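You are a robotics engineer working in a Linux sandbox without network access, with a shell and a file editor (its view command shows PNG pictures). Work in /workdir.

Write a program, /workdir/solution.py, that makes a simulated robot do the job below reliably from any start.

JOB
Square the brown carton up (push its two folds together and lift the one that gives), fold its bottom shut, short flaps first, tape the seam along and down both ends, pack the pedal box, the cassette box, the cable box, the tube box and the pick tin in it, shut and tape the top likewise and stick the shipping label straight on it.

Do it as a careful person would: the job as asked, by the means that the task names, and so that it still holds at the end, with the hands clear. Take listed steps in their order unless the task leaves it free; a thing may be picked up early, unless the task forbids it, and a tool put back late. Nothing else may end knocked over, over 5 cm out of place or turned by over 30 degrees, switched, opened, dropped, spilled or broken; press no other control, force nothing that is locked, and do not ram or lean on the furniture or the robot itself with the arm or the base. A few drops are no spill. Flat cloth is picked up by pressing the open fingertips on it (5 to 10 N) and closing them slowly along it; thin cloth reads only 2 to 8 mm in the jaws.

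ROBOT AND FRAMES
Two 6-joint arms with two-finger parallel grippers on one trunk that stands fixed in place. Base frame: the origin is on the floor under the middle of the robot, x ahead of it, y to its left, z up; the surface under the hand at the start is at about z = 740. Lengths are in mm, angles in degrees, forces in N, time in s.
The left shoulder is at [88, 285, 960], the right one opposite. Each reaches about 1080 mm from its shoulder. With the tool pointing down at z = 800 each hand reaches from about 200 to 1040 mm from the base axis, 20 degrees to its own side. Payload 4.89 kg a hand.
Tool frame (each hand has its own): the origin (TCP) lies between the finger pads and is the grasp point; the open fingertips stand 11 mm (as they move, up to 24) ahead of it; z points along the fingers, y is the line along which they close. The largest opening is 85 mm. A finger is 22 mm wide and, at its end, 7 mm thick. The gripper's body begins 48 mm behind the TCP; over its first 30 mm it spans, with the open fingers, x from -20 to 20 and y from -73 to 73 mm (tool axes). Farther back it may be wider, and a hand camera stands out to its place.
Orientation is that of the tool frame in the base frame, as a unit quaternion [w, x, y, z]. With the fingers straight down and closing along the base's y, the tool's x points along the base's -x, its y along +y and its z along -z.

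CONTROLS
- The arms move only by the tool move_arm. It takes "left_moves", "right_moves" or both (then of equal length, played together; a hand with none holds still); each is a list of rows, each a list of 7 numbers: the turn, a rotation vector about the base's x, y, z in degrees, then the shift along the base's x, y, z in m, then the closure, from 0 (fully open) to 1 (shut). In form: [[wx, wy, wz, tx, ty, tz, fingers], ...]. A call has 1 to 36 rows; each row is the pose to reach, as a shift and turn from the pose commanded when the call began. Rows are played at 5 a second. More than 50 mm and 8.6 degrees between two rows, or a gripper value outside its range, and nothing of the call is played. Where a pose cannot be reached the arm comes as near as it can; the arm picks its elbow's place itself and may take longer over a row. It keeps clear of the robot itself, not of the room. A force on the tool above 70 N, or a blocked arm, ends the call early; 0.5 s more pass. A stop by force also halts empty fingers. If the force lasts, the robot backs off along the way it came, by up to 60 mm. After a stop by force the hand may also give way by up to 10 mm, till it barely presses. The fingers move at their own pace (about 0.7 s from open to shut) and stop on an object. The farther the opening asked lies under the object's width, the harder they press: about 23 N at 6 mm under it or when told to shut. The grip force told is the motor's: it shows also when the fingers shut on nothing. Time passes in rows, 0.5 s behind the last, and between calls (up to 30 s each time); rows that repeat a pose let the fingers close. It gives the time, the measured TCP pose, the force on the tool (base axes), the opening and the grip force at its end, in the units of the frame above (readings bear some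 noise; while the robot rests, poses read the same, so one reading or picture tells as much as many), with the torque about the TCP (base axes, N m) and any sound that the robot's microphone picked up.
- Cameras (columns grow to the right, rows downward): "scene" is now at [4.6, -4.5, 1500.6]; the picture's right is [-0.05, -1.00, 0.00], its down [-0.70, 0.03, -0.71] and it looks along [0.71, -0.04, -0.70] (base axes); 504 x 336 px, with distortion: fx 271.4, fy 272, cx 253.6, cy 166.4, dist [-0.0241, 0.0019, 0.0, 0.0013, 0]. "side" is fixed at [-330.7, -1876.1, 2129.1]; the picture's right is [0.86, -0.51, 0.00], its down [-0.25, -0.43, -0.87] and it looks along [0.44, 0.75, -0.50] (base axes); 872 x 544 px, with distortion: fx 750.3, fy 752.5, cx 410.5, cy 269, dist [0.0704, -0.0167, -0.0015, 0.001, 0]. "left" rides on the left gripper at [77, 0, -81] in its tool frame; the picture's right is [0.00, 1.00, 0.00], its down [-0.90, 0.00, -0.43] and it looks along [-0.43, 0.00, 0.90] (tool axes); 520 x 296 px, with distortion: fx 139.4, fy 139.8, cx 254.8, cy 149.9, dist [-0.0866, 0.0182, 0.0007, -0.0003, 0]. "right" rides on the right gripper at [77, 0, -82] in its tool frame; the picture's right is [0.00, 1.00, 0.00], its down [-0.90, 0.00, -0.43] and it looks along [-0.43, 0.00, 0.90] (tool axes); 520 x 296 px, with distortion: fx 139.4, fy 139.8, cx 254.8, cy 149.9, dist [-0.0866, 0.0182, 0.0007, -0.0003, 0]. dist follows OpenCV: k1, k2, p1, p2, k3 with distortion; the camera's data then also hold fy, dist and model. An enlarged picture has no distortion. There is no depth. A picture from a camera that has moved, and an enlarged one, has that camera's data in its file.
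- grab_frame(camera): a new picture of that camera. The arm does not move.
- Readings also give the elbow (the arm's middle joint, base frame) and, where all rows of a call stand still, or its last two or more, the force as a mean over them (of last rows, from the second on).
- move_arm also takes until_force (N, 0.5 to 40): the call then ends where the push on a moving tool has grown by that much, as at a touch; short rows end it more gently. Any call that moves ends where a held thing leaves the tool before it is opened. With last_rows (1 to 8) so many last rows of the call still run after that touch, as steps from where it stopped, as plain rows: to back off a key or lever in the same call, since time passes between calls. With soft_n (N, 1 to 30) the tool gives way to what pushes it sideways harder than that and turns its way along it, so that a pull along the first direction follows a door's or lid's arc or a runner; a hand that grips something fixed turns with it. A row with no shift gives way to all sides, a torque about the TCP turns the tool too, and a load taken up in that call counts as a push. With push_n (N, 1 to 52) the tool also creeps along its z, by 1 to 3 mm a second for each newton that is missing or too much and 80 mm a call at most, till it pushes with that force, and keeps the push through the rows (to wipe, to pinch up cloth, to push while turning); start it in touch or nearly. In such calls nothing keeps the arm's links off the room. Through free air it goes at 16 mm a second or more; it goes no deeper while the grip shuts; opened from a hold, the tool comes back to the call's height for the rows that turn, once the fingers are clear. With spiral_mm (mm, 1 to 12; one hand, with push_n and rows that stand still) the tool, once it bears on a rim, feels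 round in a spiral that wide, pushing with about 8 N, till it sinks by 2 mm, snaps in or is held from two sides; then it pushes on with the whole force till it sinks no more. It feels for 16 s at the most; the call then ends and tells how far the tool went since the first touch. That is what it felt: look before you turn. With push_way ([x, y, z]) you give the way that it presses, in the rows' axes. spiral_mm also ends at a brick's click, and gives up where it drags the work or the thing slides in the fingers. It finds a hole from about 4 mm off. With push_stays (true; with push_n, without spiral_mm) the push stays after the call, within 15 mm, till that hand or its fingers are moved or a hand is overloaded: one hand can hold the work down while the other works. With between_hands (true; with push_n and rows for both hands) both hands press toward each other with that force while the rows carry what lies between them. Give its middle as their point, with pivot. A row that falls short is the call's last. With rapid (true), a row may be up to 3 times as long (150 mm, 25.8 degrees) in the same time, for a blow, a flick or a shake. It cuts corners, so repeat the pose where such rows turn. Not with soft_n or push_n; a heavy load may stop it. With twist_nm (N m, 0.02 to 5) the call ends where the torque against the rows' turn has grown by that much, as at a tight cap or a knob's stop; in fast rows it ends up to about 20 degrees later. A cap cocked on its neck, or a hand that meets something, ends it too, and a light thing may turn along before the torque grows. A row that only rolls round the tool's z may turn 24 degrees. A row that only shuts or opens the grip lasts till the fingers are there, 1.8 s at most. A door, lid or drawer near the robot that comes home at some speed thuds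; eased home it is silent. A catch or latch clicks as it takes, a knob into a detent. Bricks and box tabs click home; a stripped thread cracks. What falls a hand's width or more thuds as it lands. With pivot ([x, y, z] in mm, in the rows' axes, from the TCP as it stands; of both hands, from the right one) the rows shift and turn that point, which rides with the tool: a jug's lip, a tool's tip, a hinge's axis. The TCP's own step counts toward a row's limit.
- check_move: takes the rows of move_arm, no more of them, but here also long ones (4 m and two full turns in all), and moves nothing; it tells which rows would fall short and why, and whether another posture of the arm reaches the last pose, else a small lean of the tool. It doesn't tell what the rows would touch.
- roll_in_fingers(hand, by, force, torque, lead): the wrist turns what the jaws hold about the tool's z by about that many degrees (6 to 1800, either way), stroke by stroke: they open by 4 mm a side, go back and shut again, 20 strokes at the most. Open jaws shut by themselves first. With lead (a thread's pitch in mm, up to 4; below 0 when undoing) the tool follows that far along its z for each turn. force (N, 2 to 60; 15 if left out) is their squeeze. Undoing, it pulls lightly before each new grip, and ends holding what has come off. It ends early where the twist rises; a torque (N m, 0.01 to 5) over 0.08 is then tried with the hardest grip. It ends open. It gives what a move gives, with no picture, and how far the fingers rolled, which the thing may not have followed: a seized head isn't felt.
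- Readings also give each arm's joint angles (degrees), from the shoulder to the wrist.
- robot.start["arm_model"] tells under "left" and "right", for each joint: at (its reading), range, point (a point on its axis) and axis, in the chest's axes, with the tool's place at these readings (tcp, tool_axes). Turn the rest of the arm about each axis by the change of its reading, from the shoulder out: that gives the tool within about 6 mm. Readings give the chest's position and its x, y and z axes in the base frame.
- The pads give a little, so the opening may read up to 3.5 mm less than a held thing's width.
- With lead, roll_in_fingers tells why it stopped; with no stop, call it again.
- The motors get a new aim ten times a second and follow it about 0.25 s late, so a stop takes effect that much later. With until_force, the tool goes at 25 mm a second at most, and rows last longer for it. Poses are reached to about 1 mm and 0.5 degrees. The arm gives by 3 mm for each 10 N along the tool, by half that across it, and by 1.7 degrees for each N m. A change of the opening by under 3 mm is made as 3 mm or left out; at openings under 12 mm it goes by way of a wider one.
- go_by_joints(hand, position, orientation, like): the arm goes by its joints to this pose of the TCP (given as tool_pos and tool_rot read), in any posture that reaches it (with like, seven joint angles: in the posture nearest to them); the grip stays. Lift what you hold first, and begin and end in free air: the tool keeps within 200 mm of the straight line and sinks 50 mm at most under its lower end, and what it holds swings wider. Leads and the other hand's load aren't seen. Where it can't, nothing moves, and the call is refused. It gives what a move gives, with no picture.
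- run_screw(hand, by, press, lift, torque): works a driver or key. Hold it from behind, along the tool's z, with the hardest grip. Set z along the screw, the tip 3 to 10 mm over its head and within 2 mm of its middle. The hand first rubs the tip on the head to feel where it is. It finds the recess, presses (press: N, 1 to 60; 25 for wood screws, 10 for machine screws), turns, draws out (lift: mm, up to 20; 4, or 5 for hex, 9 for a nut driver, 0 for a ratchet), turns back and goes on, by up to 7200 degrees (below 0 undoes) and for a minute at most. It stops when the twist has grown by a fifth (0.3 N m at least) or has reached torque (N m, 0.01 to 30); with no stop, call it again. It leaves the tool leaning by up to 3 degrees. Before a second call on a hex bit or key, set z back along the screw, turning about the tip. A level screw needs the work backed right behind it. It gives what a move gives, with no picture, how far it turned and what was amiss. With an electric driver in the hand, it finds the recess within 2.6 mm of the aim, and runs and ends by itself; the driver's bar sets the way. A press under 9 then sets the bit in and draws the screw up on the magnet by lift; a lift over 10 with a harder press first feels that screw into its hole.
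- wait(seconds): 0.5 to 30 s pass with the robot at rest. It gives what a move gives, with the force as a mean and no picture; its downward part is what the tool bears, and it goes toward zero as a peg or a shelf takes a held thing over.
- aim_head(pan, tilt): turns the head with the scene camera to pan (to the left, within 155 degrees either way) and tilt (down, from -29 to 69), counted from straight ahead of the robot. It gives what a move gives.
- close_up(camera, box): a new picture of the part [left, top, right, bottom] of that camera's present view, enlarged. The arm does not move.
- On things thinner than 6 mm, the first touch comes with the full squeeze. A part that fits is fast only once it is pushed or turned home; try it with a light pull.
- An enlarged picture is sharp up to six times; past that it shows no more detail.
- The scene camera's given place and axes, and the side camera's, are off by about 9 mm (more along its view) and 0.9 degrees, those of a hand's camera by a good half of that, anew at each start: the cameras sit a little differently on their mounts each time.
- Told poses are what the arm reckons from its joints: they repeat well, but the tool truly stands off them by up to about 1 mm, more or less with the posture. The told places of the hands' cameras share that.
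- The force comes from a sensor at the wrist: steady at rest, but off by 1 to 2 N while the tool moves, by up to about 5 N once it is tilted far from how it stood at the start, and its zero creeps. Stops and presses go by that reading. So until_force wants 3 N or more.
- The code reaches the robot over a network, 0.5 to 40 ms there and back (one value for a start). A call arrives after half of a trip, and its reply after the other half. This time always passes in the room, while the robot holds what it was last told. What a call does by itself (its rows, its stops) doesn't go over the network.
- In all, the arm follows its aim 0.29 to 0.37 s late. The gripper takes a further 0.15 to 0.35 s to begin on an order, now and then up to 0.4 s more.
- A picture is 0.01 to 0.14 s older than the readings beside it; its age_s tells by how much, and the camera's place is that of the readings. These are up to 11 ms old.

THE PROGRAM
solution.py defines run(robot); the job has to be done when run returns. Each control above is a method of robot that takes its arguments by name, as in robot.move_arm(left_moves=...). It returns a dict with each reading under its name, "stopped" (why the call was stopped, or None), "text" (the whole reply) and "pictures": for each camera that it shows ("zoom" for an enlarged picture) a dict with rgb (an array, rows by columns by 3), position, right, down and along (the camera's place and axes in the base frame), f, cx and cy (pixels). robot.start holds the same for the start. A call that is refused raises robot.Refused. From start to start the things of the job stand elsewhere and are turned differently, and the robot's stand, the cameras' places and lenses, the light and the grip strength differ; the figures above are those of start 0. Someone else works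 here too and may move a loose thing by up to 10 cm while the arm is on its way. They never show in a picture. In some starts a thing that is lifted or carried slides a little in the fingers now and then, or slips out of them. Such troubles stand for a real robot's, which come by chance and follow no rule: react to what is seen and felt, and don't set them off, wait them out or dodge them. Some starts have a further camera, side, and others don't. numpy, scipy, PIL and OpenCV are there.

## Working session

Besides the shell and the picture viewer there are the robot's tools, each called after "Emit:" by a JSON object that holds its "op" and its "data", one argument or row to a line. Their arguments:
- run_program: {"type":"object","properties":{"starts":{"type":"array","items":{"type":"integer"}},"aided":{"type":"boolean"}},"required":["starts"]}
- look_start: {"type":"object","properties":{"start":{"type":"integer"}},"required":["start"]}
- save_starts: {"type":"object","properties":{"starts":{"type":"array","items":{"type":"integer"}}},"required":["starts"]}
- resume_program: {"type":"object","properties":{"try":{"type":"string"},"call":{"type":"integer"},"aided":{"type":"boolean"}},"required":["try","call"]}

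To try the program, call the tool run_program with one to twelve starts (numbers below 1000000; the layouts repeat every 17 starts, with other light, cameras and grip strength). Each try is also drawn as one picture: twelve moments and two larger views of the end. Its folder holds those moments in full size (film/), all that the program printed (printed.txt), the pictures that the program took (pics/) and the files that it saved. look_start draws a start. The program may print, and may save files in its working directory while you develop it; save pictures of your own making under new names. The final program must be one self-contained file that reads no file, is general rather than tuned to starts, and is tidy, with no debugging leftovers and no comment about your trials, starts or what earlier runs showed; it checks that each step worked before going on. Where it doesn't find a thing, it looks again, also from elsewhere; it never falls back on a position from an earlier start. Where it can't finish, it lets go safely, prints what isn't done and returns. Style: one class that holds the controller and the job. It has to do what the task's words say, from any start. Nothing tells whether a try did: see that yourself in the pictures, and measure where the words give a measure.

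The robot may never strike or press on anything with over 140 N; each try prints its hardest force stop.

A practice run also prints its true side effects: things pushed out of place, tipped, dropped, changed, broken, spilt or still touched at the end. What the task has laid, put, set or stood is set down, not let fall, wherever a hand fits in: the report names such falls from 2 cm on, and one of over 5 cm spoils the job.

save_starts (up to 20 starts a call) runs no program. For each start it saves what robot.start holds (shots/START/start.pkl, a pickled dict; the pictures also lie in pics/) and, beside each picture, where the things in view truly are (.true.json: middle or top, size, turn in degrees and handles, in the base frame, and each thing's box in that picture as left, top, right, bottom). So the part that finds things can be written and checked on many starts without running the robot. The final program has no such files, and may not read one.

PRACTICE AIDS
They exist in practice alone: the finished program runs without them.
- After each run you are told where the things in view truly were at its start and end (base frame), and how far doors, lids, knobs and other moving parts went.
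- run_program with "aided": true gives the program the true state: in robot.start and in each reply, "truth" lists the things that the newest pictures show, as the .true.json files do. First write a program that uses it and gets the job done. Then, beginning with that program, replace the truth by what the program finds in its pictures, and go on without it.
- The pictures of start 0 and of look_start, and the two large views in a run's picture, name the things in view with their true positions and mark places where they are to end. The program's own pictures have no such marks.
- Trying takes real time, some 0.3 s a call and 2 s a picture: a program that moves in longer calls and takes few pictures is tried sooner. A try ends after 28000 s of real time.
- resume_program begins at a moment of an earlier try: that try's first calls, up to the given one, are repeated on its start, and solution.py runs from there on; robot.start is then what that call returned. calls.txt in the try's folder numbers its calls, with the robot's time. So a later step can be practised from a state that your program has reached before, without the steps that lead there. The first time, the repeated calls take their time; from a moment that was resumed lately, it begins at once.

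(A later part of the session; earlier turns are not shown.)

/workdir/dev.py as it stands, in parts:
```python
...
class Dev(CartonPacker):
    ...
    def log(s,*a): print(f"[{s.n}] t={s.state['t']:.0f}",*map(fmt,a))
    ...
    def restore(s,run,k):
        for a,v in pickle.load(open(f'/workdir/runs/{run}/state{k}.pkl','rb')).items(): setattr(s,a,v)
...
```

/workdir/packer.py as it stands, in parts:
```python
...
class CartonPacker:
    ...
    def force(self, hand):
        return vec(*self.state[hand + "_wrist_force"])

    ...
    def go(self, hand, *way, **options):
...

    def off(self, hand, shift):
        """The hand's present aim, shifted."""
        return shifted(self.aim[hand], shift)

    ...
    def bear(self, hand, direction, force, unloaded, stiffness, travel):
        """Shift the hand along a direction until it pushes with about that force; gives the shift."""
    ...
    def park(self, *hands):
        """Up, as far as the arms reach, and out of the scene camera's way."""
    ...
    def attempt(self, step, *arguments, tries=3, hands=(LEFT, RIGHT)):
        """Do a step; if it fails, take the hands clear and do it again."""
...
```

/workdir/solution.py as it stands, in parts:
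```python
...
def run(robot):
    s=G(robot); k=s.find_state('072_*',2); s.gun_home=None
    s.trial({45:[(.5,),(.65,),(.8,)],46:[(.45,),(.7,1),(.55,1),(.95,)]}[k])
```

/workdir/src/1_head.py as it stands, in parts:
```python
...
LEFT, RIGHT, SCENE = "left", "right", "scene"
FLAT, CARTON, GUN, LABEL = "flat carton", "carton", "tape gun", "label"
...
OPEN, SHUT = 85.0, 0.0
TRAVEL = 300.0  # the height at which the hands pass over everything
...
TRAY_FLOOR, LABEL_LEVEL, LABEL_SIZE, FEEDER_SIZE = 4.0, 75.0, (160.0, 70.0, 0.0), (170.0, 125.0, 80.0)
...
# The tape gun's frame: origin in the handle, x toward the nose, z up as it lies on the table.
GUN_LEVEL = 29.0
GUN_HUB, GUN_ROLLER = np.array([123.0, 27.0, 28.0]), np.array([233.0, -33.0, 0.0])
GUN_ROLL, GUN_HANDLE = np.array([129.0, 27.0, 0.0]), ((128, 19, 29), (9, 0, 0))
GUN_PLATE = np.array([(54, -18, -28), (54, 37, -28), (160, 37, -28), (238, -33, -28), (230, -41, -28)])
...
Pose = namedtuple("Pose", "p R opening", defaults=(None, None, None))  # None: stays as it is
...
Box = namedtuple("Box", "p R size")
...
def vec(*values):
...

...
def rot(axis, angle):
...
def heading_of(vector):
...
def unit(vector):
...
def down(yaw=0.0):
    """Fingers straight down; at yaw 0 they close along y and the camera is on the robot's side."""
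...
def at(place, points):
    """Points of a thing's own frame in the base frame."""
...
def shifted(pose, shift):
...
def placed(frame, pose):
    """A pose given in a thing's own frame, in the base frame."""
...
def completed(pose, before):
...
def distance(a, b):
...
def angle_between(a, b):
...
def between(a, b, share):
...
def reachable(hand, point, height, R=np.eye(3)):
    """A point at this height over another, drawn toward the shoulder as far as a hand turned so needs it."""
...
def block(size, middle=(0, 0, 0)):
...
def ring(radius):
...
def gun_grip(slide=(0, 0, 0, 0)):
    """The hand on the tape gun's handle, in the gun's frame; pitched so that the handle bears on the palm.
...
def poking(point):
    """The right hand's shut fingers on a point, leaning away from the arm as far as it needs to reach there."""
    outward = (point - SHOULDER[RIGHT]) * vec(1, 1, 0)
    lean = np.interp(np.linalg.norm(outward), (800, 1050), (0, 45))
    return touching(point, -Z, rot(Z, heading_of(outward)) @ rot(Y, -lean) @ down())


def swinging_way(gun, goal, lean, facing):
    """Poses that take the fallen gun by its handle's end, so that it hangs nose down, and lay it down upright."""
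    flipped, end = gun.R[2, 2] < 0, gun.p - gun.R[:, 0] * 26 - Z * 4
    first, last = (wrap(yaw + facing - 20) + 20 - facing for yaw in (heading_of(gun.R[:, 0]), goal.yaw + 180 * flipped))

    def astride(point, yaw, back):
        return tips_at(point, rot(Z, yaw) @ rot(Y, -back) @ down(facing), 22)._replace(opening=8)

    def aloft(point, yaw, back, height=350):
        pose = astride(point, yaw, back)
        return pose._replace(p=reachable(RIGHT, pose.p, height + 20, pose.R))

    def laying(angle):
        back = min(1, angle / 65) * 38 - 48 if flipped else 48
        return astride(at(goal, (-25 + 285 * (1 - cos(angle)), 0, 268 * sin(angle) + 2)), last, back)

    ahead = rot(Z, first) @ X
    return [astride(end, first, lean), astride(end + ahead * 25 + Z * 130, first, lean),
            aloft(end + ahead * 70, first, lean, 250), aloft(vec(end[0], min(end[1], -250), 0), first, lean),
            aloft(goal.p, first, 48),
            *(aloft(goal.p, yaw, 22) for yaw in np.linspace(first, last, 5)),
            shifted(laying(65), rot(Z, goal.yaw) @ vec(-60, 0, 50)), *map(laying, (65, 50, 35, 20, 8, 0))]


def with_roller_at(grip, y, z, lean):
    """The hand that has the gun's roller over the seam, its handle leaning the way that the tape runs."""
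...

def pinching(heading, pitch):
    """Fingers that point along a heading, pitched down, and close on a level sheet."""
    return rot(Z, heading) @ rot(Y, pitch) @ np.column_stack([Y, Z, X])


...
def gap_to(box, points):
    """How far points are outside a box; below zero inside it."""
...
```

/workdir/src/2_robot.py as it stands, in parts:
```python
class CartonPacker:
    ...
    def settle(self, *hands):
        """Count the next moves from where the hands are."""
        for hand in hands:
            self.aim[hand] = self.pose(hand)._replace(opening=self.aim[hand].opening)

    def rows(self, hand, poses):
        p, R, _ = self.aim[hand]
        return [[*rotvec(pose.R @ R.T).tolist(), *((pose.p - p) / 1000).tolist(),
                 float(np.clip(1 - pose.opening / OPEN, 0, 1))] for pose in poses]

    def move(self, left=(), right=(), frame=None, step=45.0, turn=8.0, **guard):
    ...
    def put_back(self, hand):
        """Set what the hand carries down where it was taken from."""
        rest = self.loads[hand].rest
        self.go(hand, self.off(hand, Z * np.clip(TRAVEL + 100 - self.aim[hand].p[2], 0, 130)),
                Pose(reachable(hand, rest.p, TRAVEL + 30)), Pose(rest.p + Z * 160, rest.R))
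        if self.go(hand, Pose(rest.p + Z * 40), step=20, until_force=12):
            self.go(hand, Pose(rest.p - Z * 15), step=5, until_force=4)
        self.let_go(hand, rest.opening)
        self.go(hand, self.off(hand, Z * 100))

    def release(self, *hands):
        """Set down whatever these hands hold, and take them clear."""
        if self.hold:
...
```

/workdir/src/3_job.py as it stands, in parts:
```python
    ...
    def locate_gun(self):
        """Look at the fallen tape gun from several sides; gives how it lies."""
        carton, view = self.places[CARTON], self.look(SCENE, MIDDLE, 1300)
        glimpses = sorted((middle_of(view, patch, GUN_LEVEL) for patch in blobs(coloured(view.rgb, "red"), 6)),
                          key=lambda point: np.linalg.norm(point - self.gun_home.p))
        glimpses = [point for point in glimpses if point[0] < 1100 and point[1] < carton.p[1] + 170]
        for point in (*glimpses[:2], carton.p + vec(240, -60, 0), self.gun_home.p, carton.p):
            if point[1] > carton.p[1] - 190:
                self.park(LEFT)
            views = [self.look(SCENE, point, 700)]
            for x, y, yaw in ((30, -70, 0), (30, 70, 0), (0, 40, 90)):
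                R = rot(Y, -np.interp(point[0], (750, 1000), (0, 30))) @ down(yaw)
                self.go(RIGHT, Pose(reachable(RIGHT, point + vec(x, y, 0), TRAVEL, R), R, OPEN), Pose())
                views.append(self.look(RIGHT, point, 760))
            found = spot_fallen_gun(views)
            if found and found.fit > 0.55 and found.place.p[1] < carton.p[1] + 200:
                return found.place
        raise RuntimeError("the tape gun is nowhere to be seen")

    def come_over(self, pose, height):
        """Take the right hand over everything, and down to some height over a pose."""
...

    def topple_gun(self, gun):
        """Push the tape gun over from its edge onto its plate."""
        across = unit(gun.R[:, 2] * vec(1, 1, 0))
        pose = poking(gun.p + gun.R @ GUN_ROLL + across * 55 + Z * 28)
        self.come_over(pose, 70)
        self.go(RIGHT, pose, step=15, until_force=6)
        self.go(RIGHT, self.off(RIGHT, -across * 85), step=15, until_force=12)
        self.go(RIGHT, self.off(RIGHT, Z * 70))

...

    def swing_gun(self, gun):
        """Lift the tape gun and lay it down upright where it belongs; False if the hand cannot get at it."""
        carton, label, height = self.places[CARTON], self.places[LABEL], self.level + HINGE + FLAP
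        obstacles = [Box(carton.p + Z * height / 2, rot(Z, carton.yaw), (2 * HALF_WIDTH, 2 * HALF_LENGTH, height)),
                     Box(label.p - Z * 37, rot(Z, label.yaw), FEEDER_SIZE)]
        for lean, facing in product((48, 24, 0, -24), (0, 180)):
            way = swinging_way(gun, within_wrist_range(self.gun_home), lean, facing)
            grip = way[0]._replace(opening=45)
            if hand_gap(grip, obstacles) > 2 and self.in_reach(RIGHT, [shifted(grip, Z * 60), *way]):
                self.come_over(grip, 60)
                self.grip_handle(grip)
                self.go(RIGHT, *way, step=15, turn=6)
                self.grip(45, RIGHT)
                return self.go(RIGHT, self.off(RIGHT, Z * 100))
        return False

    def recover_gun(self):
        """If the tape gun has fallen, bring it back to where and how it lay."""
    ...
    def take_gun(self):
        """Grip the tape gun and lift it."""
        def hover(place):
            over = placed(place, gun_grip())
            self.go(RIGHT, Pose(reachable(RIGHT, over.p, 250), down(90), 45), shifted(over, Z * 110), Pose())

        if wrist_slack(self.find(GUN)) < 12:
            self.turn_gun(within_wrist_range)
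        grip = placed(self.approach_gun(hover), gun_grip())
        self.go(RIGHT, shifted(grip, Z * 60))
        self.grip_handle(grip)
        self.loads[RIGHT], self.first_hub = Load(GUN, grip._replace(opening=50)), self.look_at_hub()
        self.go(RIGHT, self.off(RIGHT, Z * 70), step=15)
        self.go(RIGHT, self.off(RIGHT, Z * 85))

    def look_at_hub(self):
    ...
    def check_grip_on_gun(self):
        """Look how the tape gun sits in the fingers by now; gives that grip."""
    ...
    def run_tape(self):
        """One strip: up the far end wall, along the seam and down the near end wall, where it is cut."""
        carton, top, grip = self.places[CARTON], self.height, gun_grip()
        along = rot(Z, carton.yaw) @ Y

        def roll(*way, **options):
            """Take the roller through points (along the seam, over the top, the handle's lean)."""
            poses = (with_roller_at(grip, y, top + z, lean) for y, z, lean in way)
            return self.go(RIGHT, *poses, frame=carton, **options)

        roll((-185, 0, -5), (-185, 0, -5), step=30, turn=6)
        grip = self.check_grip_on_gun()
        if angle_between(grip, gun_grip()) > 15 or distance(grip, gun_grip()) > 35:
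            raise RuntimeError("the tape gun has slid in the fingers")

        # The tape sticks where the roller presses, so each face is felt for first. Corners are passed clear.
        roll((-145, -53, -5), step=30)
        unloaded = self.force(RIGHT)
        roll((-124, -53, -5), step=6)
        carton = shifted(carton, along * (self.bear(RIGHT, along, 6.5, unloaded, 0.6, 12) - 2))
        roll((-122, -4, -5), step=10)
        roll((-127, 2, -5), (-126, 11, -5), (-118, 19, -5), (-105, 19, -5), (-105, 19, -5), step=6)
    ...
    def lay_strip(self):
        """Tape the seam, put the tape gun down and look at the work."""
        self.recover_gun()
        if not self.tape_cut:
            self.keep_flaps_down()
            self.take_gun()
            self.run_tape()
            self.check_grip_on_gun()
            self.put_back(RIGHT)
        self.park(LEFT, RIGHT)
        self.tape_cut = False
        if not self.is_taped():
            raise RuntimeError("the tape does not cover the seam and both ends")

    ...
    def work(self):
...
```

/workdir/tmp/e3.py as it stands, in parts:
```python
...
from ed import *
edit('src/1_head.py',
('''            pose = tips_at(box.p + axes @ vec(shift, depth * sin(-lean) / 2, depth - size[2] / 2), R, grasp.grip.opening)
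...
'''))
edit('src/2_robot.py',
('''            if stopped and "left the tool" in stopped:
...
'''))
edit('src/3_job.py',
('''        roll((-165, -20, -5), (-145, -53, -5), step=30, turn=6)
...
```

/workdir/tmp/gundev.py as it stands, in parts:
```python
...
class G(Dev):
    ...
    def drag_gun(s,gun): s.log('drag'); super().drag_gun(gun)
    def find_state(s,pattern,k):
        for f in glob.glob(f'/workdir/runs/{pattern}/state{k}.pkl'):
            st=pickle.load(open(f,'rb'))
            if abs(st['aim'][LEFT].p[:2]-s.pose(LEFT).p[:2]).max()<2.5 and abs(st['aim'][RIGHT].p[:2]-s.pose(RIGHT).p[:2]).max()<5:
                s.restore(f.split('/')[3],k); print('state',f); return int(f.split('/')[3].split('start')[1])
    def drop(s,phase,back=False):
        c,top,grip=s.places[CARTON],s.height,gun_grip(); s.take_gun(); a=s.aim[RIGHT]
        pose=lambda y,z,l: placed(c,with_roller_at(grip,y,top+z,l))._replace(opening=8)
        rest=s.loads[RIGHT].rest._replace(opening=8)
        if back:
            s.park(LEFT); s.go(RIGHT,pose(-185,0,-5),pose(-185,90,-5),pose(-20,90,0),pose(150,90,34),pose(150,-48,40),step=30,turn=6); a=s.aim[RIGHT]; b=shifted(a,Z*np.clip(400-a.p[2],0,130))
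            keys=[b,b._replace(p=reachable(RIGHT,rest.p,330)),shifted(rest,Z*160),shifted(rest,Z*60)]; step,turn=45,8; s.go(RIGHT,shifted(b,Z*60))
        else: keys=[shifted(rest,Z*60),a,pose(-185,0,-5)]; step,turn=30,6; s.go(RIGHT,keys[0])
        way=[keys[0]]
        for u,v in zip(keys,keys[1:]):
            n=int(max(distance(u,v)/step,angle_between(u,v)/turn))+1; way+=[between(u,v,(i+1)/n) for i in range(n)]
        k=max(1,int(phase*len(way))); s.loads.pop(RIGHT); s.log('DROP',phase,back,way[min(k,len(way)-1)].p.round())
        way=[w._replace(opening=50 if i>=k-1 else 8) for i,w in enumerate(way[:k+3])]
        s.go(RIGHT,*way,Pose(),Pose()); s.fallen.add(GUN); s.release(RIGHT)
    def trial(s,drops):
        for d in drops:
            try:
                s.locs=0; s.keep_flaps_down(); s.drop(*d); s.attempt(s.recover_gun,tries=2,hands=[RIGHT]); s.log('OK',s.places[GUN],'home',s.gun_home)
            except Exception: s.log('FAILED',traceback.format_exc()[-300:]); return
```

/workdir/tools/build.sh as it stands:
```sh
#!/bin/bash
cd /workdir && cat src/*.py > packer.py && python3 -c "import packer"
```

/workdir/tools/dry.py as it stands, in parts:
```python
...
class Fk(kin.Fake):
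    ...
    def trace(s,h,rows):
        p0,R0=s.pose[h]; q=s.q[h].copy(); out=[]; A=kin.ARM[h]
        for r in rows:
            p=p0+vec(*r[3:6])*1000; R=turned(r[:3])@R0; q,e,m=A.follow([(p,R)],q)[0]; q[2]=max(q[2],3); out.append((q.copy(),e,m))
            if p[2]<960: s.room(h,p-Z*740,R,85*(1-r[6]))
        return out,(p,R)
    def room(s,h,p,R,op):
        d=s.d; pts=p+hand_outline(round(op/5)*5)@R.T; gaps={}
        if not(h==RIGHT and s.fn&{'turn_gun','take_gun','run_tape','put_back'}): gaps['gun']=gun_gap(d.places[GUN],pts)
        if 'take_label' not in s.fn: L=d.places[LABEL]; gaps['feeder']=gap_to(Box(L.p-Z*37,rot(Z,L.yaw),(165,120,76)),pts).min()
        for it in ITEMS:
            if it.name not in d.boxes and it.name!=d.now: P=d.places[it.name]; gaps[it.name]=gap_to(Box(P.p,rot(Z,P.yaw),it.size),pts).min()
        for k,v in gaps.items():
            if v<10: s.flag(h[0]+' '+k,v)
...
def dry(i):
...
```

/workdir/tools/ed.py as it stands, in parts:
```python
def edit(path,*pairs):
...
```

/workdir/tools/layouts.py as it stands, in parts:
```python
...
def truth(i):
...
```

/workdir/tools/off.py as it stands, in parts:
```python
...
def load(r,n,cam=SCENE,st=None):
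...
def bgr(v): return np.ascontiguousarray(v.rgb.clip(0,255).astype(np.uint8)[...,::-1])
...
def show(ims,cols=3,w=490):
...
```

View /workdir/tmp/m.png

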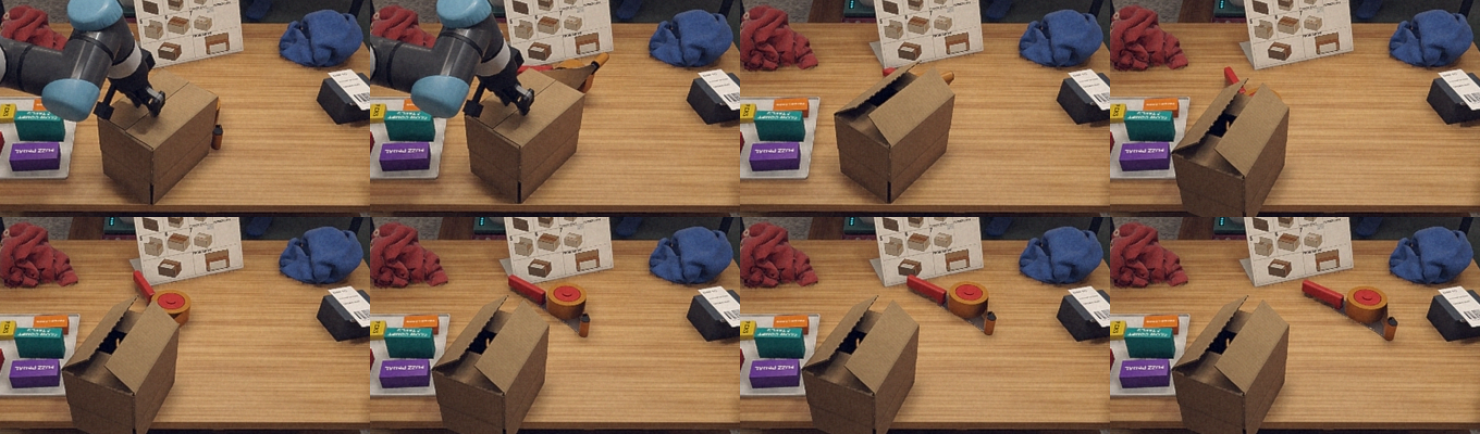

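```bash
cd /workdir && python3 - <<'E'
from tools.ed import *
edit('src/1_head.py',
("rot(Z, heading_of(outward)) @ rot(Y, -lean) @ down())","rot(Z, heading_of(outward)) @ rot(Y, -lean) @ down(90))"),
("astride(end + ahead * 25 + Z * 130, first, lean),\n","aloft(end + ahead * 25, first, lean, 150),\n"),
("aloft(end + ahead * 70, first, lean, 250)","aloft(end + ahead * 70, first, lean, 270)"),
("def aloft(point, yaw, back, height=350):","def aloft(point, yaw, back, height=370):"),
("pose.p, height + 20, pose.R))","pose.p, height, pose.R))"))
between('src/3_job.py',"    def topple_gun(self, gun):","    def swing_gun(",'''    def press_on(self, point, force):
        pose = poking(point)
        self.come_over(pose, 40)
        unloaded = self.force(RIGHT)
        self.go(RIGHT, shifted(pose, -Z * 20), step=8, until_force=3)
        self.bear(RIGHT, -Z, force, unloaded, 2.0, 8)

    def topple_gun(self, gun):
        """Tip the tape gun over from its edge onto its plate, with a fingertip on its roll."""
        across = -unit(gun.R[:, 2] * vec(1, 1, 0))
        self.press_on(gun.p + gun.R @ GUN_ROLL + across * 8 + Z * 53, 6)
        self.go(RIGHT, *(self.off(RIGHT, across * shift + Z * rise) for shift, rise in ((30, 0), (60, -14), (60, 80))),
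                step=10)

    def drag_gun(self, gun):
        """Draw the tape gun past the carton and then toward its place, with a fingertip on its roll."""
        roll, carton = gun.p + gun.R @ GUN_ROLL, self.places[CARTON]
        past = carton.p + vec(215 * np.sign(roll[0] - carton.p[0]), -200, 0)
        way = ((past if roll[1] > past[1] + 60 else at(self.gun_home, GUN_ROLL)) - roll) * vec(1, 1, 0)
        self.press_on(roll + Z * 28, 12)
        self.go(RIGHT, self.off(RIGHT, unit(way) * min(150, np.linalg.norm(way))), step=10, until_force=14)
        self.go(RIGHT, self.off(RIGHT, Z * 60))

''')
edit('src/3_job.py',
("""            if point[1] > carton.p[1] - 190:
                self.park(LEFT)
""",""),
("""                     Box(label.p - Z * 37, rot(Z, label.yaw), FEEDER_SIZE)]
        for lean, facing in product((48, 24, 0, -24), (0, 180)):""","""                     Box(label.p - Z * 37, rot(Z, label.yaw), FEEDER_SIZE),
                     Box(gun.p + gun.R @ GUN_ROLL, gun.R, (150, 106, 58))]
        for lean, facing in product((48, 24, 0, -24, -42), (0, 180)):"""),
("""put the tape gun down and look at the work.\"\"\"
        self.recover_gun()""","""put the tape gun down and look at the work.\"\"\"
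        self.attempt(self.recover_gun, tries=2)"""))
edit('tmp/gundev.py',("s.attempt(s.recover_gun,tries=2,hands=[RIGHT])","s.attempt(s.recover_gun,tries=2)"))
E
sh tools/build.sh; sed -i 's/45:\[(.5,),(.65,),(.8,)\]/45:[(.8,),(.6,),(.95,),(.72,)]/' solution.py; cat solution.py
```

```text
import sys; sys.path[:0]=['/workdir','/workdir/tmp']
from gundev import *
def run(robot):
    s=G(robot); k=s.find_state('072_*',2); s.gun_home=None
    s.trial({45:[(.8,),(.6,),(.95,),(.72,)],46:[(.45,),(.7,1),(.55,1),(.95,)]}[k])
```

Emit:
{"op": "resume_program", "data": {
  "try": "072_start45",
  "call": 138,
  "aided": true
}}

```text
start 45: the program ran to its end; ended at 592 s after 295 calls; force stops 0; side effects: wj carton back bottom is still touched; wj carton front bottom is still touched; picture: runs/086_start45/film.png
truly, at the start (base frame, mm): pedal box middle [713.0, 258.0, 764.0], turned 94.0 degrees; brown carton inside top [720.0, -25.0, 818.0], turned -62.0 degrees; cassette box middle [803.0, 259.0, 780.0], turned 89.0 degrees; cable box middle [898.0, 250.0, 759.0], turned 95.0 degrees; tube box middle [742.0, 370.0, 762.0], turned 179.0 degrees; pick tin middle [882.0, 364.0, 755.0], turned -175.0 degrees; shipping label middle [916.0, -549.0, 815.0], turned -75.0 degrees; brown carton back bottom flap middle [751.0, -179.0, 751.0], turned to 0.0 degrees (shut 90.0, open 0.0); white order tray middle [808.0, 299.0, 746.0], turned 91.0 degrees; brown carton front bottom flap middle [681.0, -46.0, 742.0], turned to 0.0 degrees (shut 90.0, open 0.0); brown carton left bottom flap middle [668.0, -13.0, 748.0], turned to 0.0 degrees (shut 90.0, open 0.0); brown carton back wall middle [830.0, -137.0, 751.0], turned to 178.0 degrees (shut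 90.0, open 0.0); red tape gun middle [791.0, -371.0, 769.0], turned 3.0 degrees; brown carton left wall middle [743.0, 27.0, 748.0], turned to 2.0 degrees (shut 90.0, open 0.0)
truly, at the end (base frame, mm): brown carton middle [667.0, -89.0, 866.0], turned -40.0 degrees; pedal box middle [713.0, 258.0, 764.0], turned 94.0 degrees; brown carton inside top [716.0, -30.0, 911.0], turned -40.0 degrees; cassette box middle [803.0, 259.0, 780.0], turned 89.0 degrees; cable box middle [898.0, 250.0, 759.0], turned 95.0 degrees; tube box middle [742.0, 370.0, 762.0], turned 179.0 degrees; pick tin middle [882.0, 364.0, 755.0], turned -175.0 degrees; shipping label middle [916.0, -549.0, 815.0], turned -75.0 degrees; brown carton left bottom flap middle [661.0, 16.0, 914.0], turned to 89.2 degrees (shut 90.0, open 0.0); brown carton back bottom flap middle [745.0, -2.0, 926.0], turned to 76.0 degrees (shut 90.0, open 0.0); brown carton front bottom flap middle [691.0, -60.0, 924.0], turned to 79.5 degrees (shut 90.0, open 0.0); brown carton left wall middle [632.0, 41.0, 866.0], turned to 88.7 degrees (shut 90.0, open 0.0); brown carton back wall middle [769.0, 27.0, 866.0], turned to 91.3 degrees (shut 90.0, open 0.0); brown carton right bottom flap middle [774.0, -78.0, 914.0], turned to 89.1 degrees (shut 90.0, open 0.0); brown carton right wall middle [803.0, -103.0, 866.0], turned to 88.7 degrees (shut 90.0, open 0.0); brown carton left top flap middle [632.0, 41.0, 782.0], turned to 0.0 degrees (shut 90.0, open 0.0)
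truly, parts that move: brown carton back bottom flap turns from 90 (shut) to 0 (open) degrees: 0 at the start, 0 to 90.3 on the way, 76 at the end; brown carton front bottom flap turns from 90 (shut) to 0 (open) degrees: 0 at the start, 0 to 90.3 on the way, 79.5 at the end; brown carton left bottom flap turns from 90 (shut) to 0 (open) degrees: 0 at the start, 0 to 90 on the way, 89.2 at the end; brown carton back wall turns from 90 (shut) to 0 (open) degrees: 178 at the start, 91.2 to 178 on the way, 91.3 at the end; brown carton left wall turns from 90 (shut) to 0 (open) degrees: 2 at the start, 2 to 88.8 on the way, 88.7 at the end; brown carton right bottom flap turns from 90 (shut) to 0 (open) degrees: 89.8 at the start, 89.1 to 90 on the way, 89.1 at the end; brown carton right wall turns from 90 (shut) to 0 (open) degrees: 88.8 at the start, 88.6 to 88.8 on the way, 88.7 at the end; brown carton left top flap turns from 90 (shut) to 0 (open) degrees: 0 at the start, 0 to 0 on the way, 0 at the end
state /workdir/runs/072_start45/state2.pkl
[20] t=225 DROP 0.80 False [ 863. -213.  325.]
[21] t=231 heard: thud
[35] t=245 lies 0 0.79 [1068. -214.   22.] -169 [   4.    3. -100.]
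[44] t=245 drag
[64] t=274 lies 1 0.80 [ 983. -333.   24.] -168 [   1.    0. -100.]
[73] t=278 grip slant 24.0
[93] t=320 lies 2 0.90 [ 706. -333.   29.] -16 [  0.   3. 100.]
[107] t=344 OK (700,-388,3.0) home (700,-390,2.7)
[127] t=377 DROP 0.60 False [ 826. -256.  279.]
[128] t=382 heard: thud
[142] t=398 lies 3 0.81 [1059.  -69.   21.] -125 [   5.    0. -100.]
[151] t=398 drag
[171] t=424 lies 4 0.82 [1028. -132.   23.] -124 [   3.    0. -100.]
[180] t=424 drag
[200] t=452 lies 5 0.80 [ 940. -246.   25.] -124 [   0.    0. -100.]
[207] t=455 grip slant 0.00
[227] t=496 lies 6 0.90 [ 710. -334.   29.] -16 [  1.   3. 100.]
[241] t=520 OK (700,-388,2.8) home (700,-390,2.7)
[261] t=552 DROP 0.95 False [ 889. -185.  356.]
[262] t=559 heard: thud
[276] t=573 lies 7
[286] t=582 lies 8
[291] SHORT ['right hand out of reach, approached as far as the arm can: row 3 (row 3: the arm would meet the other arm; short by 24.0 mm and 0.0 degrees)']
Trying again: a pose is out of reach.
[294] SHORT ['left hand out of reach, approached as far as the arm can: row 1 (row 1: the arm would meet the other arm; short by 20.0 mm and 1.0 degrees)']
[295] SHORT ['left hand out of reach, approached as far as the arm can: row 1 (row 1: the arm would meet the other arm; short by 23.0 mm and 0.0 degrees)']
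[295] t=592 FAILED s)
    ~~~~~~~~~^^^^^^^^
  File "/workdir/packer.py", line 950, in move
    stopped = self.send({hand: path[first:first + 36] for hand, path in paths.items()}, guard)
  File "/workdir/packer.py", line 978, in send
    raise RuntimeError("a pose is out of reach")
RuntimeError: a pose is out of reach
```

Emit:
{"op": "resume_program", "data": {
  "try": "072_start46",
  "call": 135,
  "aided": true
}}

```text
start 46: the program crashed; ended at 187 s after 0 calls; force stops 0; side effects: wj carton back bottom is still touched; wj carton front bottom is still touched; picture: runs/087_start46/film.png
truly, at the start (base frame, mm): pedal box middle [871.0, 372.0, 764.0], turned -87.0 degrees; brown carton inside top [720.0, 40.0, 818.0], turned -68.0 degrees; cassette box middle [781.0, 372.0, 780.0], turned -92.0 degrees; cable box middle [686.0, 381.0, 759.0], turned -86.0 degrees; tube box middle [842.0, 260.0, 762.0], turned -2.0 degrees; pick tin middle [702.0, 266.0, 755.0], turned 4.0 degrees; shipping label middle [812.0, -489.0, 815.0], turned -110.0 degrees; white order tray middle [776.0, 332.0, 746.0], turned -90.0 degrees; brown carton left wall middle [749.0, 89.0, 748.0], turned to 2.0 degrees (shut 90.0, open 0.0); brown carton left bottom flap middle [670.0, 58.0, 748.0], turned to 0.0 degrees (shut 90.0, open 0.0); brown carton left top flap middle [828.0, 120.0, 748.0], turned to 0.0 degrees (shut 90.0, open 0.0); brown carton back bottom flap middle [734.0, -116.0, 751.0], turned to 0.0 degrees (shut 90.0, open 0.0); brown carton right bottom flap middle [750.0, -147.0, 744.0], turned to -0.0 degrees (shut 90.0, open 0.0); brown carton front bottom flap middle [679.0, 24.0, 742.0], turned to 0.0 degrees (shut 90.0,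 open 0.0); red tape gun middle [767.0, -276.0, 769.0], turned 6.0 degrees; brown carton back wall middle [817.0, -83.0, 751.0], turned to 178.0 degrees (shut 90.0, open 0.0)
truly, at the end (base frame, mm): brown carton middle [667.0, -77.0, 866.0], turned -40.0 degrees; pedal box middle [871.0, 372.0, 764.0], turned -87.0 degrees; brown carton inside top [716.0, -18.0, 911.0], turned -40.0 degrees; cassette box middle [781.0, 372.0, 780.0], turned -92.0 degrees; cable box middle [686.0, 381.0, 759.0], turned -86.0 degrees; tube box middle [842.0, 260.0, 762.0], turned -2.0 degrees; pick tin middle [702.0, 266.0, 755.0], turned 4.0 degrees; shipping label middle [812.0, -489.0, 815.0], turned -110.0 degrees; brown carton left bottom flap middle [660.0, 27.0, 913.0], turned to 90.0 degrees (shut 90.0, open 0.0); brown carton back bottom flap middle [744.0, 9.0, 917.0], turned to 90.3 degrees (shut 90.0, open 0.0); brown carton front bottom flap middle [691.0, -48.0, 917.0], turned to 90.3 degrees (shut 90.0, open 0.0); brown carton left wall middle [631.0, 52.0, 866.0], turned to 88.4 degrees (shut 90.0, open 0.0); brown carton back wall middle [768.0, 38.0, 866.0], turned to 91.6 degrees (shut 90.0, open 0.0); brown carton right bottom flap middle [775.0, -66.0, 913.0], turned to 90.0 degrees (shut 90.0, open 0.0); brown carton right wall middle [804.0, -91.0, 866.0], turned to 88.4 degrees (shut 90.0, open 0.0); brown carton left top flap middle [631.0, 52.0, 781.0], turned to 0.0 degrees (shut 90.0, open 0.0)
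truly, parts that move: brown carton left wall turns from 90 (shut) to 0 (open) degrees: 2 at the start, 2 to 88.4 on the way, 88.4 at the end; brown carton left bottom flap turns from 90 (shut) to 0 (open) degrees: 0 at the start, 0 to 90 on the way, 90 at the end; brown carton left top flap turns from 90 (shut) to 0 (open) degrees: 0 at the start, 0 to 0 on the way, 0 at the end; brown carton back bottom flap turns from 90 (shut) to 0 (open) degrees: 0 at the start, 0 to 90.3 on the way, 90.3 at the end; brown carton right bottom flap turns from 90 (shut) to 0 (open) degrees: -0 at the start, -0 to 90 on the way, 90 at the end; brown carton front bottom flap turns from 90 (shut) to 0 (open) degrees: 0 at the start, 0 to 90.3 on the way, 90.3 at the end; brown carton back wall turns from 90 (shut) to 0 (open) degrees: 178 at the start, 91.6 to 178 on the way, 91.6 at the end; brown carton right wall turns from 90 (shut) to 0 (open) degrees: 88.4 at the start, 88.4 to 88.4 on the way, 88.4 at the end
state /workdir/runs/072_start47/state2.pkl
Traceback (most recent call last):
  File "solution.py", line 5, in run
    s.trial({45:[(.8,),(.6,),(.95,),(.72,)],46:[(.45,),(.7,1),(.55,1),(.95,)]}[k])
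            ~~~~~~~~~~~~~~~~~~~~~~~~~~~~~~~~~~~~~~~~~~~~~~~~~~~~~~~~~~~~~~~~~~^^^
KeyError: 47
```

```bash
cd /workdir; rm -f tmp/m.png; python3 - <<'E'
import sys; sys.path[:0]=['.','tools']
from off import *
D=pickle.load(open('runs/086_start45/gun.pkl','rb'))
fs=sorted(glob.glob('runs/086_start45/film/*'))
show([bgr(v) for v in D[7][0][:2]]+[bgr(D[8][0][3]),cv2.imread(fs[-1])],2,640)
E
```

```text
(no output)
```

View /workdir/tmp/m.png

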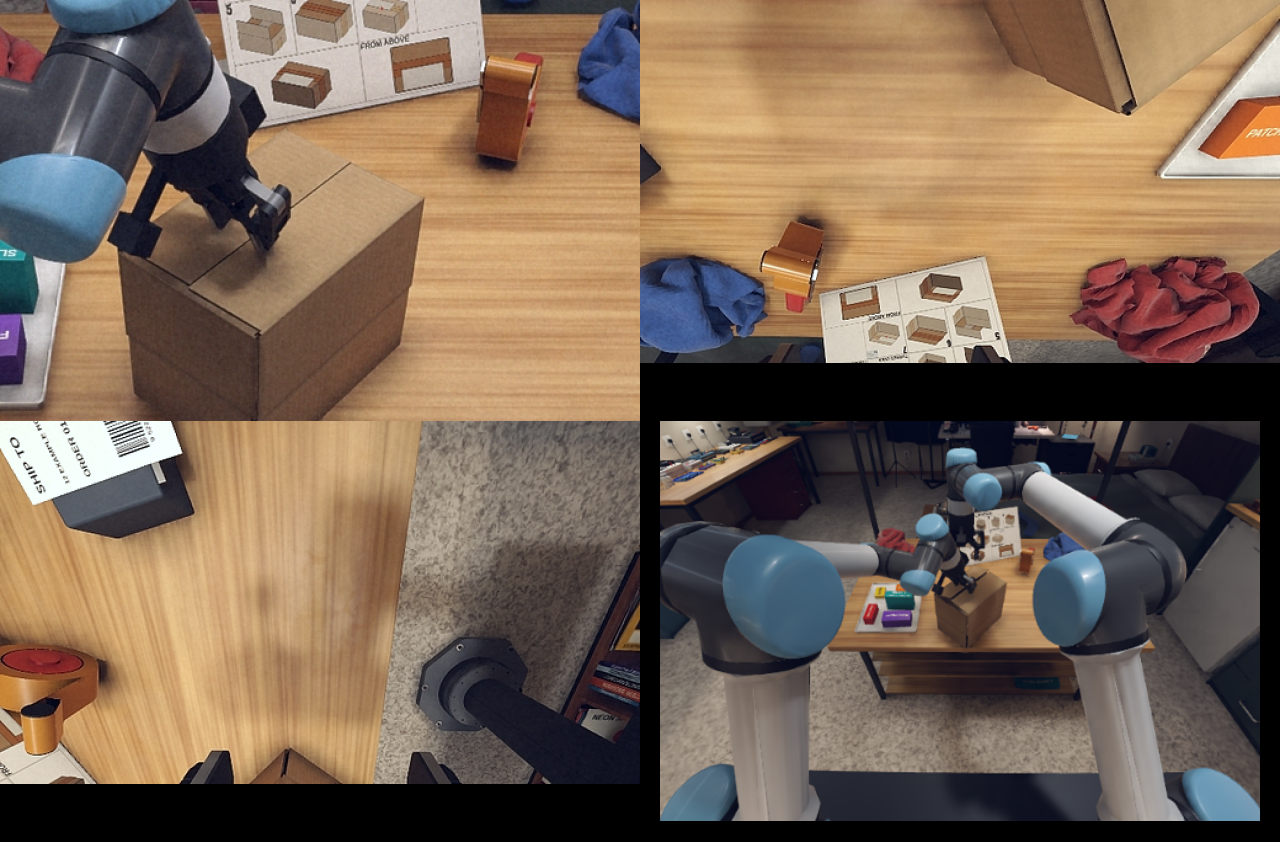

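```bash
cd /workdir && python3 - <<'E'
from tools.ed import *
edit('src/1_head.py',
("GUN_LEVEL = 29.0\n","GUN_LEVEL, ROLLER_CARRIED = 29.0, 70.0\n"),
("def pinching(",'''def carrying_way(grip, gun, carton):
    """Poses that take the gun from its place to the carton's far end, with its nose low over the table."""
    way = []
    for spot, pitch, yaw in (((233, -33), 0, gun.yaw), ((170, -30), 35, gun.yaw - 8), ((100, -20), 70, gun.yaw - 25),
                             ((90, 0), 88, -80)):
        axes = rot(Z, yaw) @ rot(Y, pitch)
        p, R = at(gun, (*spot, ROLLER_CARRIED - GUN_LEVEL)) + axes @ (grip.p - GUN_ROLLER), axes @ grip.R
        way.append(Pose(reachable(RIGHT, p, p[2] - 60, R) + Z * 60, R))
    return [*way, placed(carton, with_roller_at(grip, -185, ROLLER_CARRIED, -5))]


def pinching('''))
edit('src/2_robot.py',
("""                Pose(reachable(hand, rest.p, TRAVEL + 30)), Pose(rest.p + Z * 160, rest.R))
        if self.go(hand, Pose(rest.p + Z * 40), step=20, until_force=12):
            self.go(hand, Pose(rest.p - Z * 15), step=5, until_force=4)
""","""                Pose(reachable(hand, rest.p, TRAVEL + 30)), Pose(rest.p + Z * 160, rest.R))
        self.lower_load(hand)

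    def lower_load(self, hand):
        rest = self.loads[hand].rest
        if self.go(hand, Pose(rest.p + Z * 40), step=20, until_force=12):
            self.go(hand, Pose(rest.p - Z * 15), step=5, until_force=4)
"""),
("""        for hand in hands:
            if hand in self.loads:
                with suppress(RuntimeError):
                    self.put_back(hand)
            else:
                self.grip(min(OPEN, self.pose(hand).opening + 16), hand)
        self.park(*hands)
""","""        for hand in sorted(hands, key=lambda hand: -self.aim[hand].p[2]):
            if hand in self.loads:
                with suppress(RuntimeError):
                    self.put_back(hand)
            else:
                self.grip(min(OPEN, self.pose(hand).opening + 16), hand)
            with suppress(RuntimeError):
                self.park(hand)
"""))
edit('src/3_job.py',
("point[0] < 1100 and","point[0] < 1250 and"),
("self.gun_home.p, carton.p):","self.gun_home.p, carton.p + vec(-20, -130, 0)):"),
('''"""Grip the tape gun and lift it."""''','''"""Grip the tape gun and bring it to the carton's far end."""'''),
("""        self.go(RIGHT, self.off(RIGHT, Z * 70), step=15)
        self.go(RIGHT, self.off(RIGHT, Z * 85))
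""","""        self.go(RIGHT, self.off(RIGHT, Z * 14), self.off(RIGHT, Z * 28),
                *carrying_way(gun_grip(), self.places[GUN], self.places[CARTON]), Pose(), step=30, turn=7)

    def return_gun(self):
        grip, carton = self.check_grip_on_gun(), self.places[CARTON]
        over = [with_roller_at(grip, 150, self.height + 40, 35),
                shifted(with_roller_at(grip, -150, self.height + 40, -5), -X * 130)]
        self.go(RIGHT, *(placed(carton, pose) for pose in over), *carrying_way(grip, self.places[GUN], carton)[-2::-1],
                turn=7)
        self.lower_load(RIGHT)
"""),
("""        roll((-185, 0, -5), (-185, 0, -5), step=30, turn=6)
        grip = self.check_grip_on_gun()
""",""),
("carton, top, grip = self.places[CARTON], self.height, gun_grip()\n        along","carton, top, grip = self.places[CARTON], self.height, self.check_grip_on_gun()\n        along"),
("""            self.check_grip_on_gun()
            self.put_back(RIGHT)
""","""            self.return_gun()
"""))
between('tmp/gundev.py',"    def find_state(","    def trial(",'''    def drop(s,phase,back=False):
        c,top,grip=s.places[CARTON],s.height,gun_grip(); go=s.go
        def dropping(hand,*way,step=45,turn=8,**k):
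            if len(way)<6: return go(hand,*way,step=step,turn=turn,**k)
            del s.go; rows=[s.aim[RIGHT]]
            for v in way:
                u=rows[-1]; v=completed(v,u); n=int(max(distance(u,v)/step,angle_between(u,v)/turn))+1; rows+=[between(u,v,(i+1)/n) for i in range(n)]
            k=max(1,int(phase*len(rows))); s.loads.pop(RIGHT); s.log('DROP',phase,back,rows[min(k,len(rows)-1)].p.round())
            go(RIGHT,*[w._replace(opening=50 if i>=k-1 else 8) for i,w in enumerate(rows[:k+3])][1:],Pose(),Pose()); raise StopIteration
        with suppress(StopIteration):
            if back:
                s.take_gun(); pose=lambda y,z,l: placed(c,with_roller_at(grip,y,top+z,l))
                s.park(LEFT); s.go(RIGHT,pose(-185,70,-5),pose(-20,70,0),pose(150,70,34),pose(150,-48,40),step=30,turn=6)
            s.go=dropping; s.return_gun() if back else s.take_gun()
        s.fallen.add(GUN); s.release(RIGHT)
''')
edit('tools/dry.py',("'run_tape','put_back'}","'run_tape','put_back','return_gun'}"),
("        for k,v in gaps.items():","""        if h==RIGHT and RIGHT in d.loads and s.fn&{'take_gun','return_gun'} and 'lower_load' not in s.fn:
            g=gun_grip(); hull=np.vstack([block(*GUN_HANDLE),GUN_PLATE,*(c+ring(r)+Z*z for z in(-27,27) for c,r in((GUN_ROLL,53),(GUN_ROLLER,12)))])
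            q=p+(hull-g.p)@g.R@R.T; C=d.places[CARTON]; L=d.places[LABEL]; box=Box(C.p+Z*d.height/2,rot(Z,C.yaw),(156,228,d.height))
            gaps.update(g_feeder=gap_to(Box(L.p-Z*37,rot(Z,L.yaw),(165,120,76)),q).min()-20,g_carton=gap_to(box,np.vstack([q,pts])).min()-10)
        for k,v in gaps.items():"""),
("if p[2]<960:","if p[2]<1160:"),("if it.name not in d.boxes and it.name!=d.now:","if it.name not in d.boxes and it.name!=d.now and 'lift_item' not in s.fn:"))
E
sh tools/build.sh; sed -n '/def run_tape/,/roll((-145/p' src/3_job.py;  python3 tools/dry.py "range(17)"
```

```text
    def run_tape(self):
        """One strip: up the far end wall, along the seam and down the near end wall, where it is cut."""
        carton, top, grip = self.places[CARTON], self.height, self.check_grip_on_gun()
        along = rot(Z, carton.yaw) @ Y

        def roll(*way, **options):
            """Take the roller through points (along the seam, over the top, the handle's lean)."""
            poses = (with_roller_at(grip, y, top + z, lean) for y, z, lean in way)
            return self.go(RIGHT, *poses, frame=carton, **options)

        if angle_between(grip, gun_grip()) > 15 or distance(grip, gun_grip()) > 35:
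            raise RuntimeError("the tape gun has slid in the fingers")

        # The tape sticks where the roller presses, so each face is felt for first. Corners are passed clear.
        roll((-145, -53, -5), step=30)
0 turn [705.  -5.] work [705. -15.] t 577 | lay_strip/return_gun r g_carton 7; turn_upright/set_down r gun 7
1 turn [705. -15.] work [705. -15.] t 616 | lay_strip/return_gun r g_carton 7; turn_upright/set_down r gun 8
2 turn [705.  15.] work [705. -10.] t 561 | open_carton/push_folds r gun 9; lay_strip/take_gun r g_carton 10; lay_strip/return_gun r g_carton 7; turn_upright/set_down r gun 0; bring_to_work/seize r gun 8
3 turn [705. -15.] work [705. -15.] t 617 | lay_strip/return_gun r g_carton 7; turn_upright/set_down r gun 8
4 turn [705. -15.] work [705. -15.] t 610 | lay_strip/return_gun r g_carton 7
5 turn [705. -15.] work [705. -15.] t 563 | lay_strip/return_gun r g_carton 7
6 turn [705. -15.] work [705. -15.] t 615 | open_carton/push_folds r gun 1; lay_strip/return_gun r g_carton 7; turn_upright/set_down r gun 8
7 turn [705. -30.] work [705. -15.] t 615 | open_carton/push_folds l tube box 3; open_carton/push_folds r gun 5; lay_strip/return_gun r g_carton 7; turn_upright/set_down r gun 8
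8 turn [705. -15.] work [705. -15.] t 625 | lay_strip/return_gun r g_carton 7
9 turn [700.  55.] work [690.  10.] t 564 | lay_strip/take_gun r g_carton -6; lay_strip/take_gun r g_feeder 9; run_tape/roll armgap 29; lay_strip/return_gun r g_carton -6; lay_strip/return_gun r g_feeder 9; turn_upright/set_down r gun -1; bring_to_work/seize r gun 5; bring_to_work/set_down r gun 4; turn_upright/bring_to_work r gun 8
10 turn [705.  20.] work [700.  -5.] t 615 | lay_strip/take_gun r g_carton 1; lay_strip/return_gun r g_carton 1; turn_upright/set_down r gun 8
11 turn [705. -15.] work [705. -15.] t 615 | open_carton/push_folds l pedal box 2; lay_strip/return_gun r g_carton 7
12 turn [705. -10.] work [705. -15.] t 620 | lay_strip/return_gun r g_carton 7; turn_upright/set_down r gun 8
13 turn [705. -15.] work [705. -15.] t 614 | lay_strip/take_gun r g_feeder -7; lay_strip/return_gun r g_carton 7; lay_strip/return_gun r g_feeder -7
14 turn [705.  25.] work [695.   0.] t 643 | lay_strip/take_gun r g_carton -4; lay_strip/return_gun r g_carton -4; turn_upright/set_down r gun 8
15 turn [705. -15.] work [705. -15.] t 578 | lay_strip/return_gun r g_carton 7; turn_upright/set_down r gun 2
16 turn [705. -15.] work [705. -15.] t 574 | lay_strip/take_gun r g_feeder 2; lay_strip/return_gun r g_carton 7; lay_strip/return_gun r g_feeder 2
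```

```bash
cd /workdir && python3 - <<'E'
from tools.ed import *
edit('src/1_head.py',("((100, -20), 70, gun.yaw - 25),\n                             ((90, 0), 88, -80)):","((120, -25), 70, gun.yaw - 25),\n                             ((125, -10), 88, -80)):"),
("with_roller_at(grip, -185, ROLLER_CARRIED, -5)","with_roller_at(grip, -190, ROLLER_CARRIED, -5)"))
E
sh tools/build.sh; python3 tools/dry.py "range(17)" | tr ';|' '\n\n' | grep -v "g_carton 7" | grep -E "turn \[|lay_strip|reach|j[0-9]" | tr '\n' ';' | sed 's/ turn \[[^t]*t [0-9]* //g'; python3 - <<'E'
import sys; sys.path[:0]=['.','tools']
from layouts import truth
for i in range(17):
    T=truth(i); g=T.get('red tape gun'); l=T.get('shipping label'); print(i,g and (g['handles'][0][:2],g['yaw']),l and l['centre'][:2],end=' | ')
E
```

```text
0;1;2; lay_strip/take_gun r g_carton 10;3;4;5;6;7;8;9; lay_strip/take_gun r g_carton -2; lay_strip/take_gun r g_feeder 9; lay_strip/return_gun r g_carton -2; lay_strip/return_gun r g_feeder 9;10; lay_strip/take_gun r g_carton 2; lay_strip/return_gun r g_carton 2;11;12;13; lay_strip/take_gun r g_feeder -7; lay_strip/return_gun r g_feeder -7;14; lay_strip/take_gun r g_carton 5; lay_strip/return_gun r g_carton 5;15;16; lay_strip/take_gun r g_feeder 2; lay_strip/return_gun r g_feeder 2;0 ([661.0, -276.0], -5.0) [735.0, -451.0] | 1 ([660.0, -315.0], 0.0) [843.0, -477.0] | 2 ([691.0, -228.0], -11.0) [805.0, -429.0] | 3 ([652.0, -363.0], 14.0) [872.0, -531.0] | 4 ([558.0, -410.0], -1.0) [645.0, -586.0] | 5 ([554.0, -329.0], -14.0) [686.0, -529.0] | 6 ([591.0, -336.0], 7.0) [697.0, -521.0] | 7 ([574.0, -330.0], -2.0) [786.0, -491.0] | 8 ([689.0, -370.0], -8.0) [787.0, -559.0] | 9 ([691.0, -192.0], -6.0) [838.0, -374.0] | 10 ([660.0, -260.0], 1.0) [764.0, -434.0] | 11 ([699.0, -393.0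], 3.0) [916.0, -549.0] | 12 ([676.0, -304.0], 6.0) [812.0, -489.0] | 13 None [857.0, -545.0] | 14 ([628.0, -262.0], 2.0) [747.0, -445.0] | 15 ([693.0, -275.0], -6.0) [790.0, -488.0] | 16 ([707.0, -317.0], -9.0) [881.0, -488.0] | 
```

```bash
cd /workdir && cat > solution.py <<'E'
import sys; sys.path[:0]=['/workdir','/workdir/tmp']
from gundev import *
def run(robot):
    s=G(robot); k=45 if s.pose(LEFT).p[1]<pickle.load(open('/workdir/runs/072_start45/state2.pkl','rb'))['aim'][LEFT].p[1]+6 else 46
    s.restore(f'072_start{k}',2); s.gun_home=None
    s.trial({45:[(.3,),(.5,),(.7,),(.9,)],46:[(.4,),(.6,),(.55,1),(.3,1)]}[k])
E
```

```text
(no output)
```

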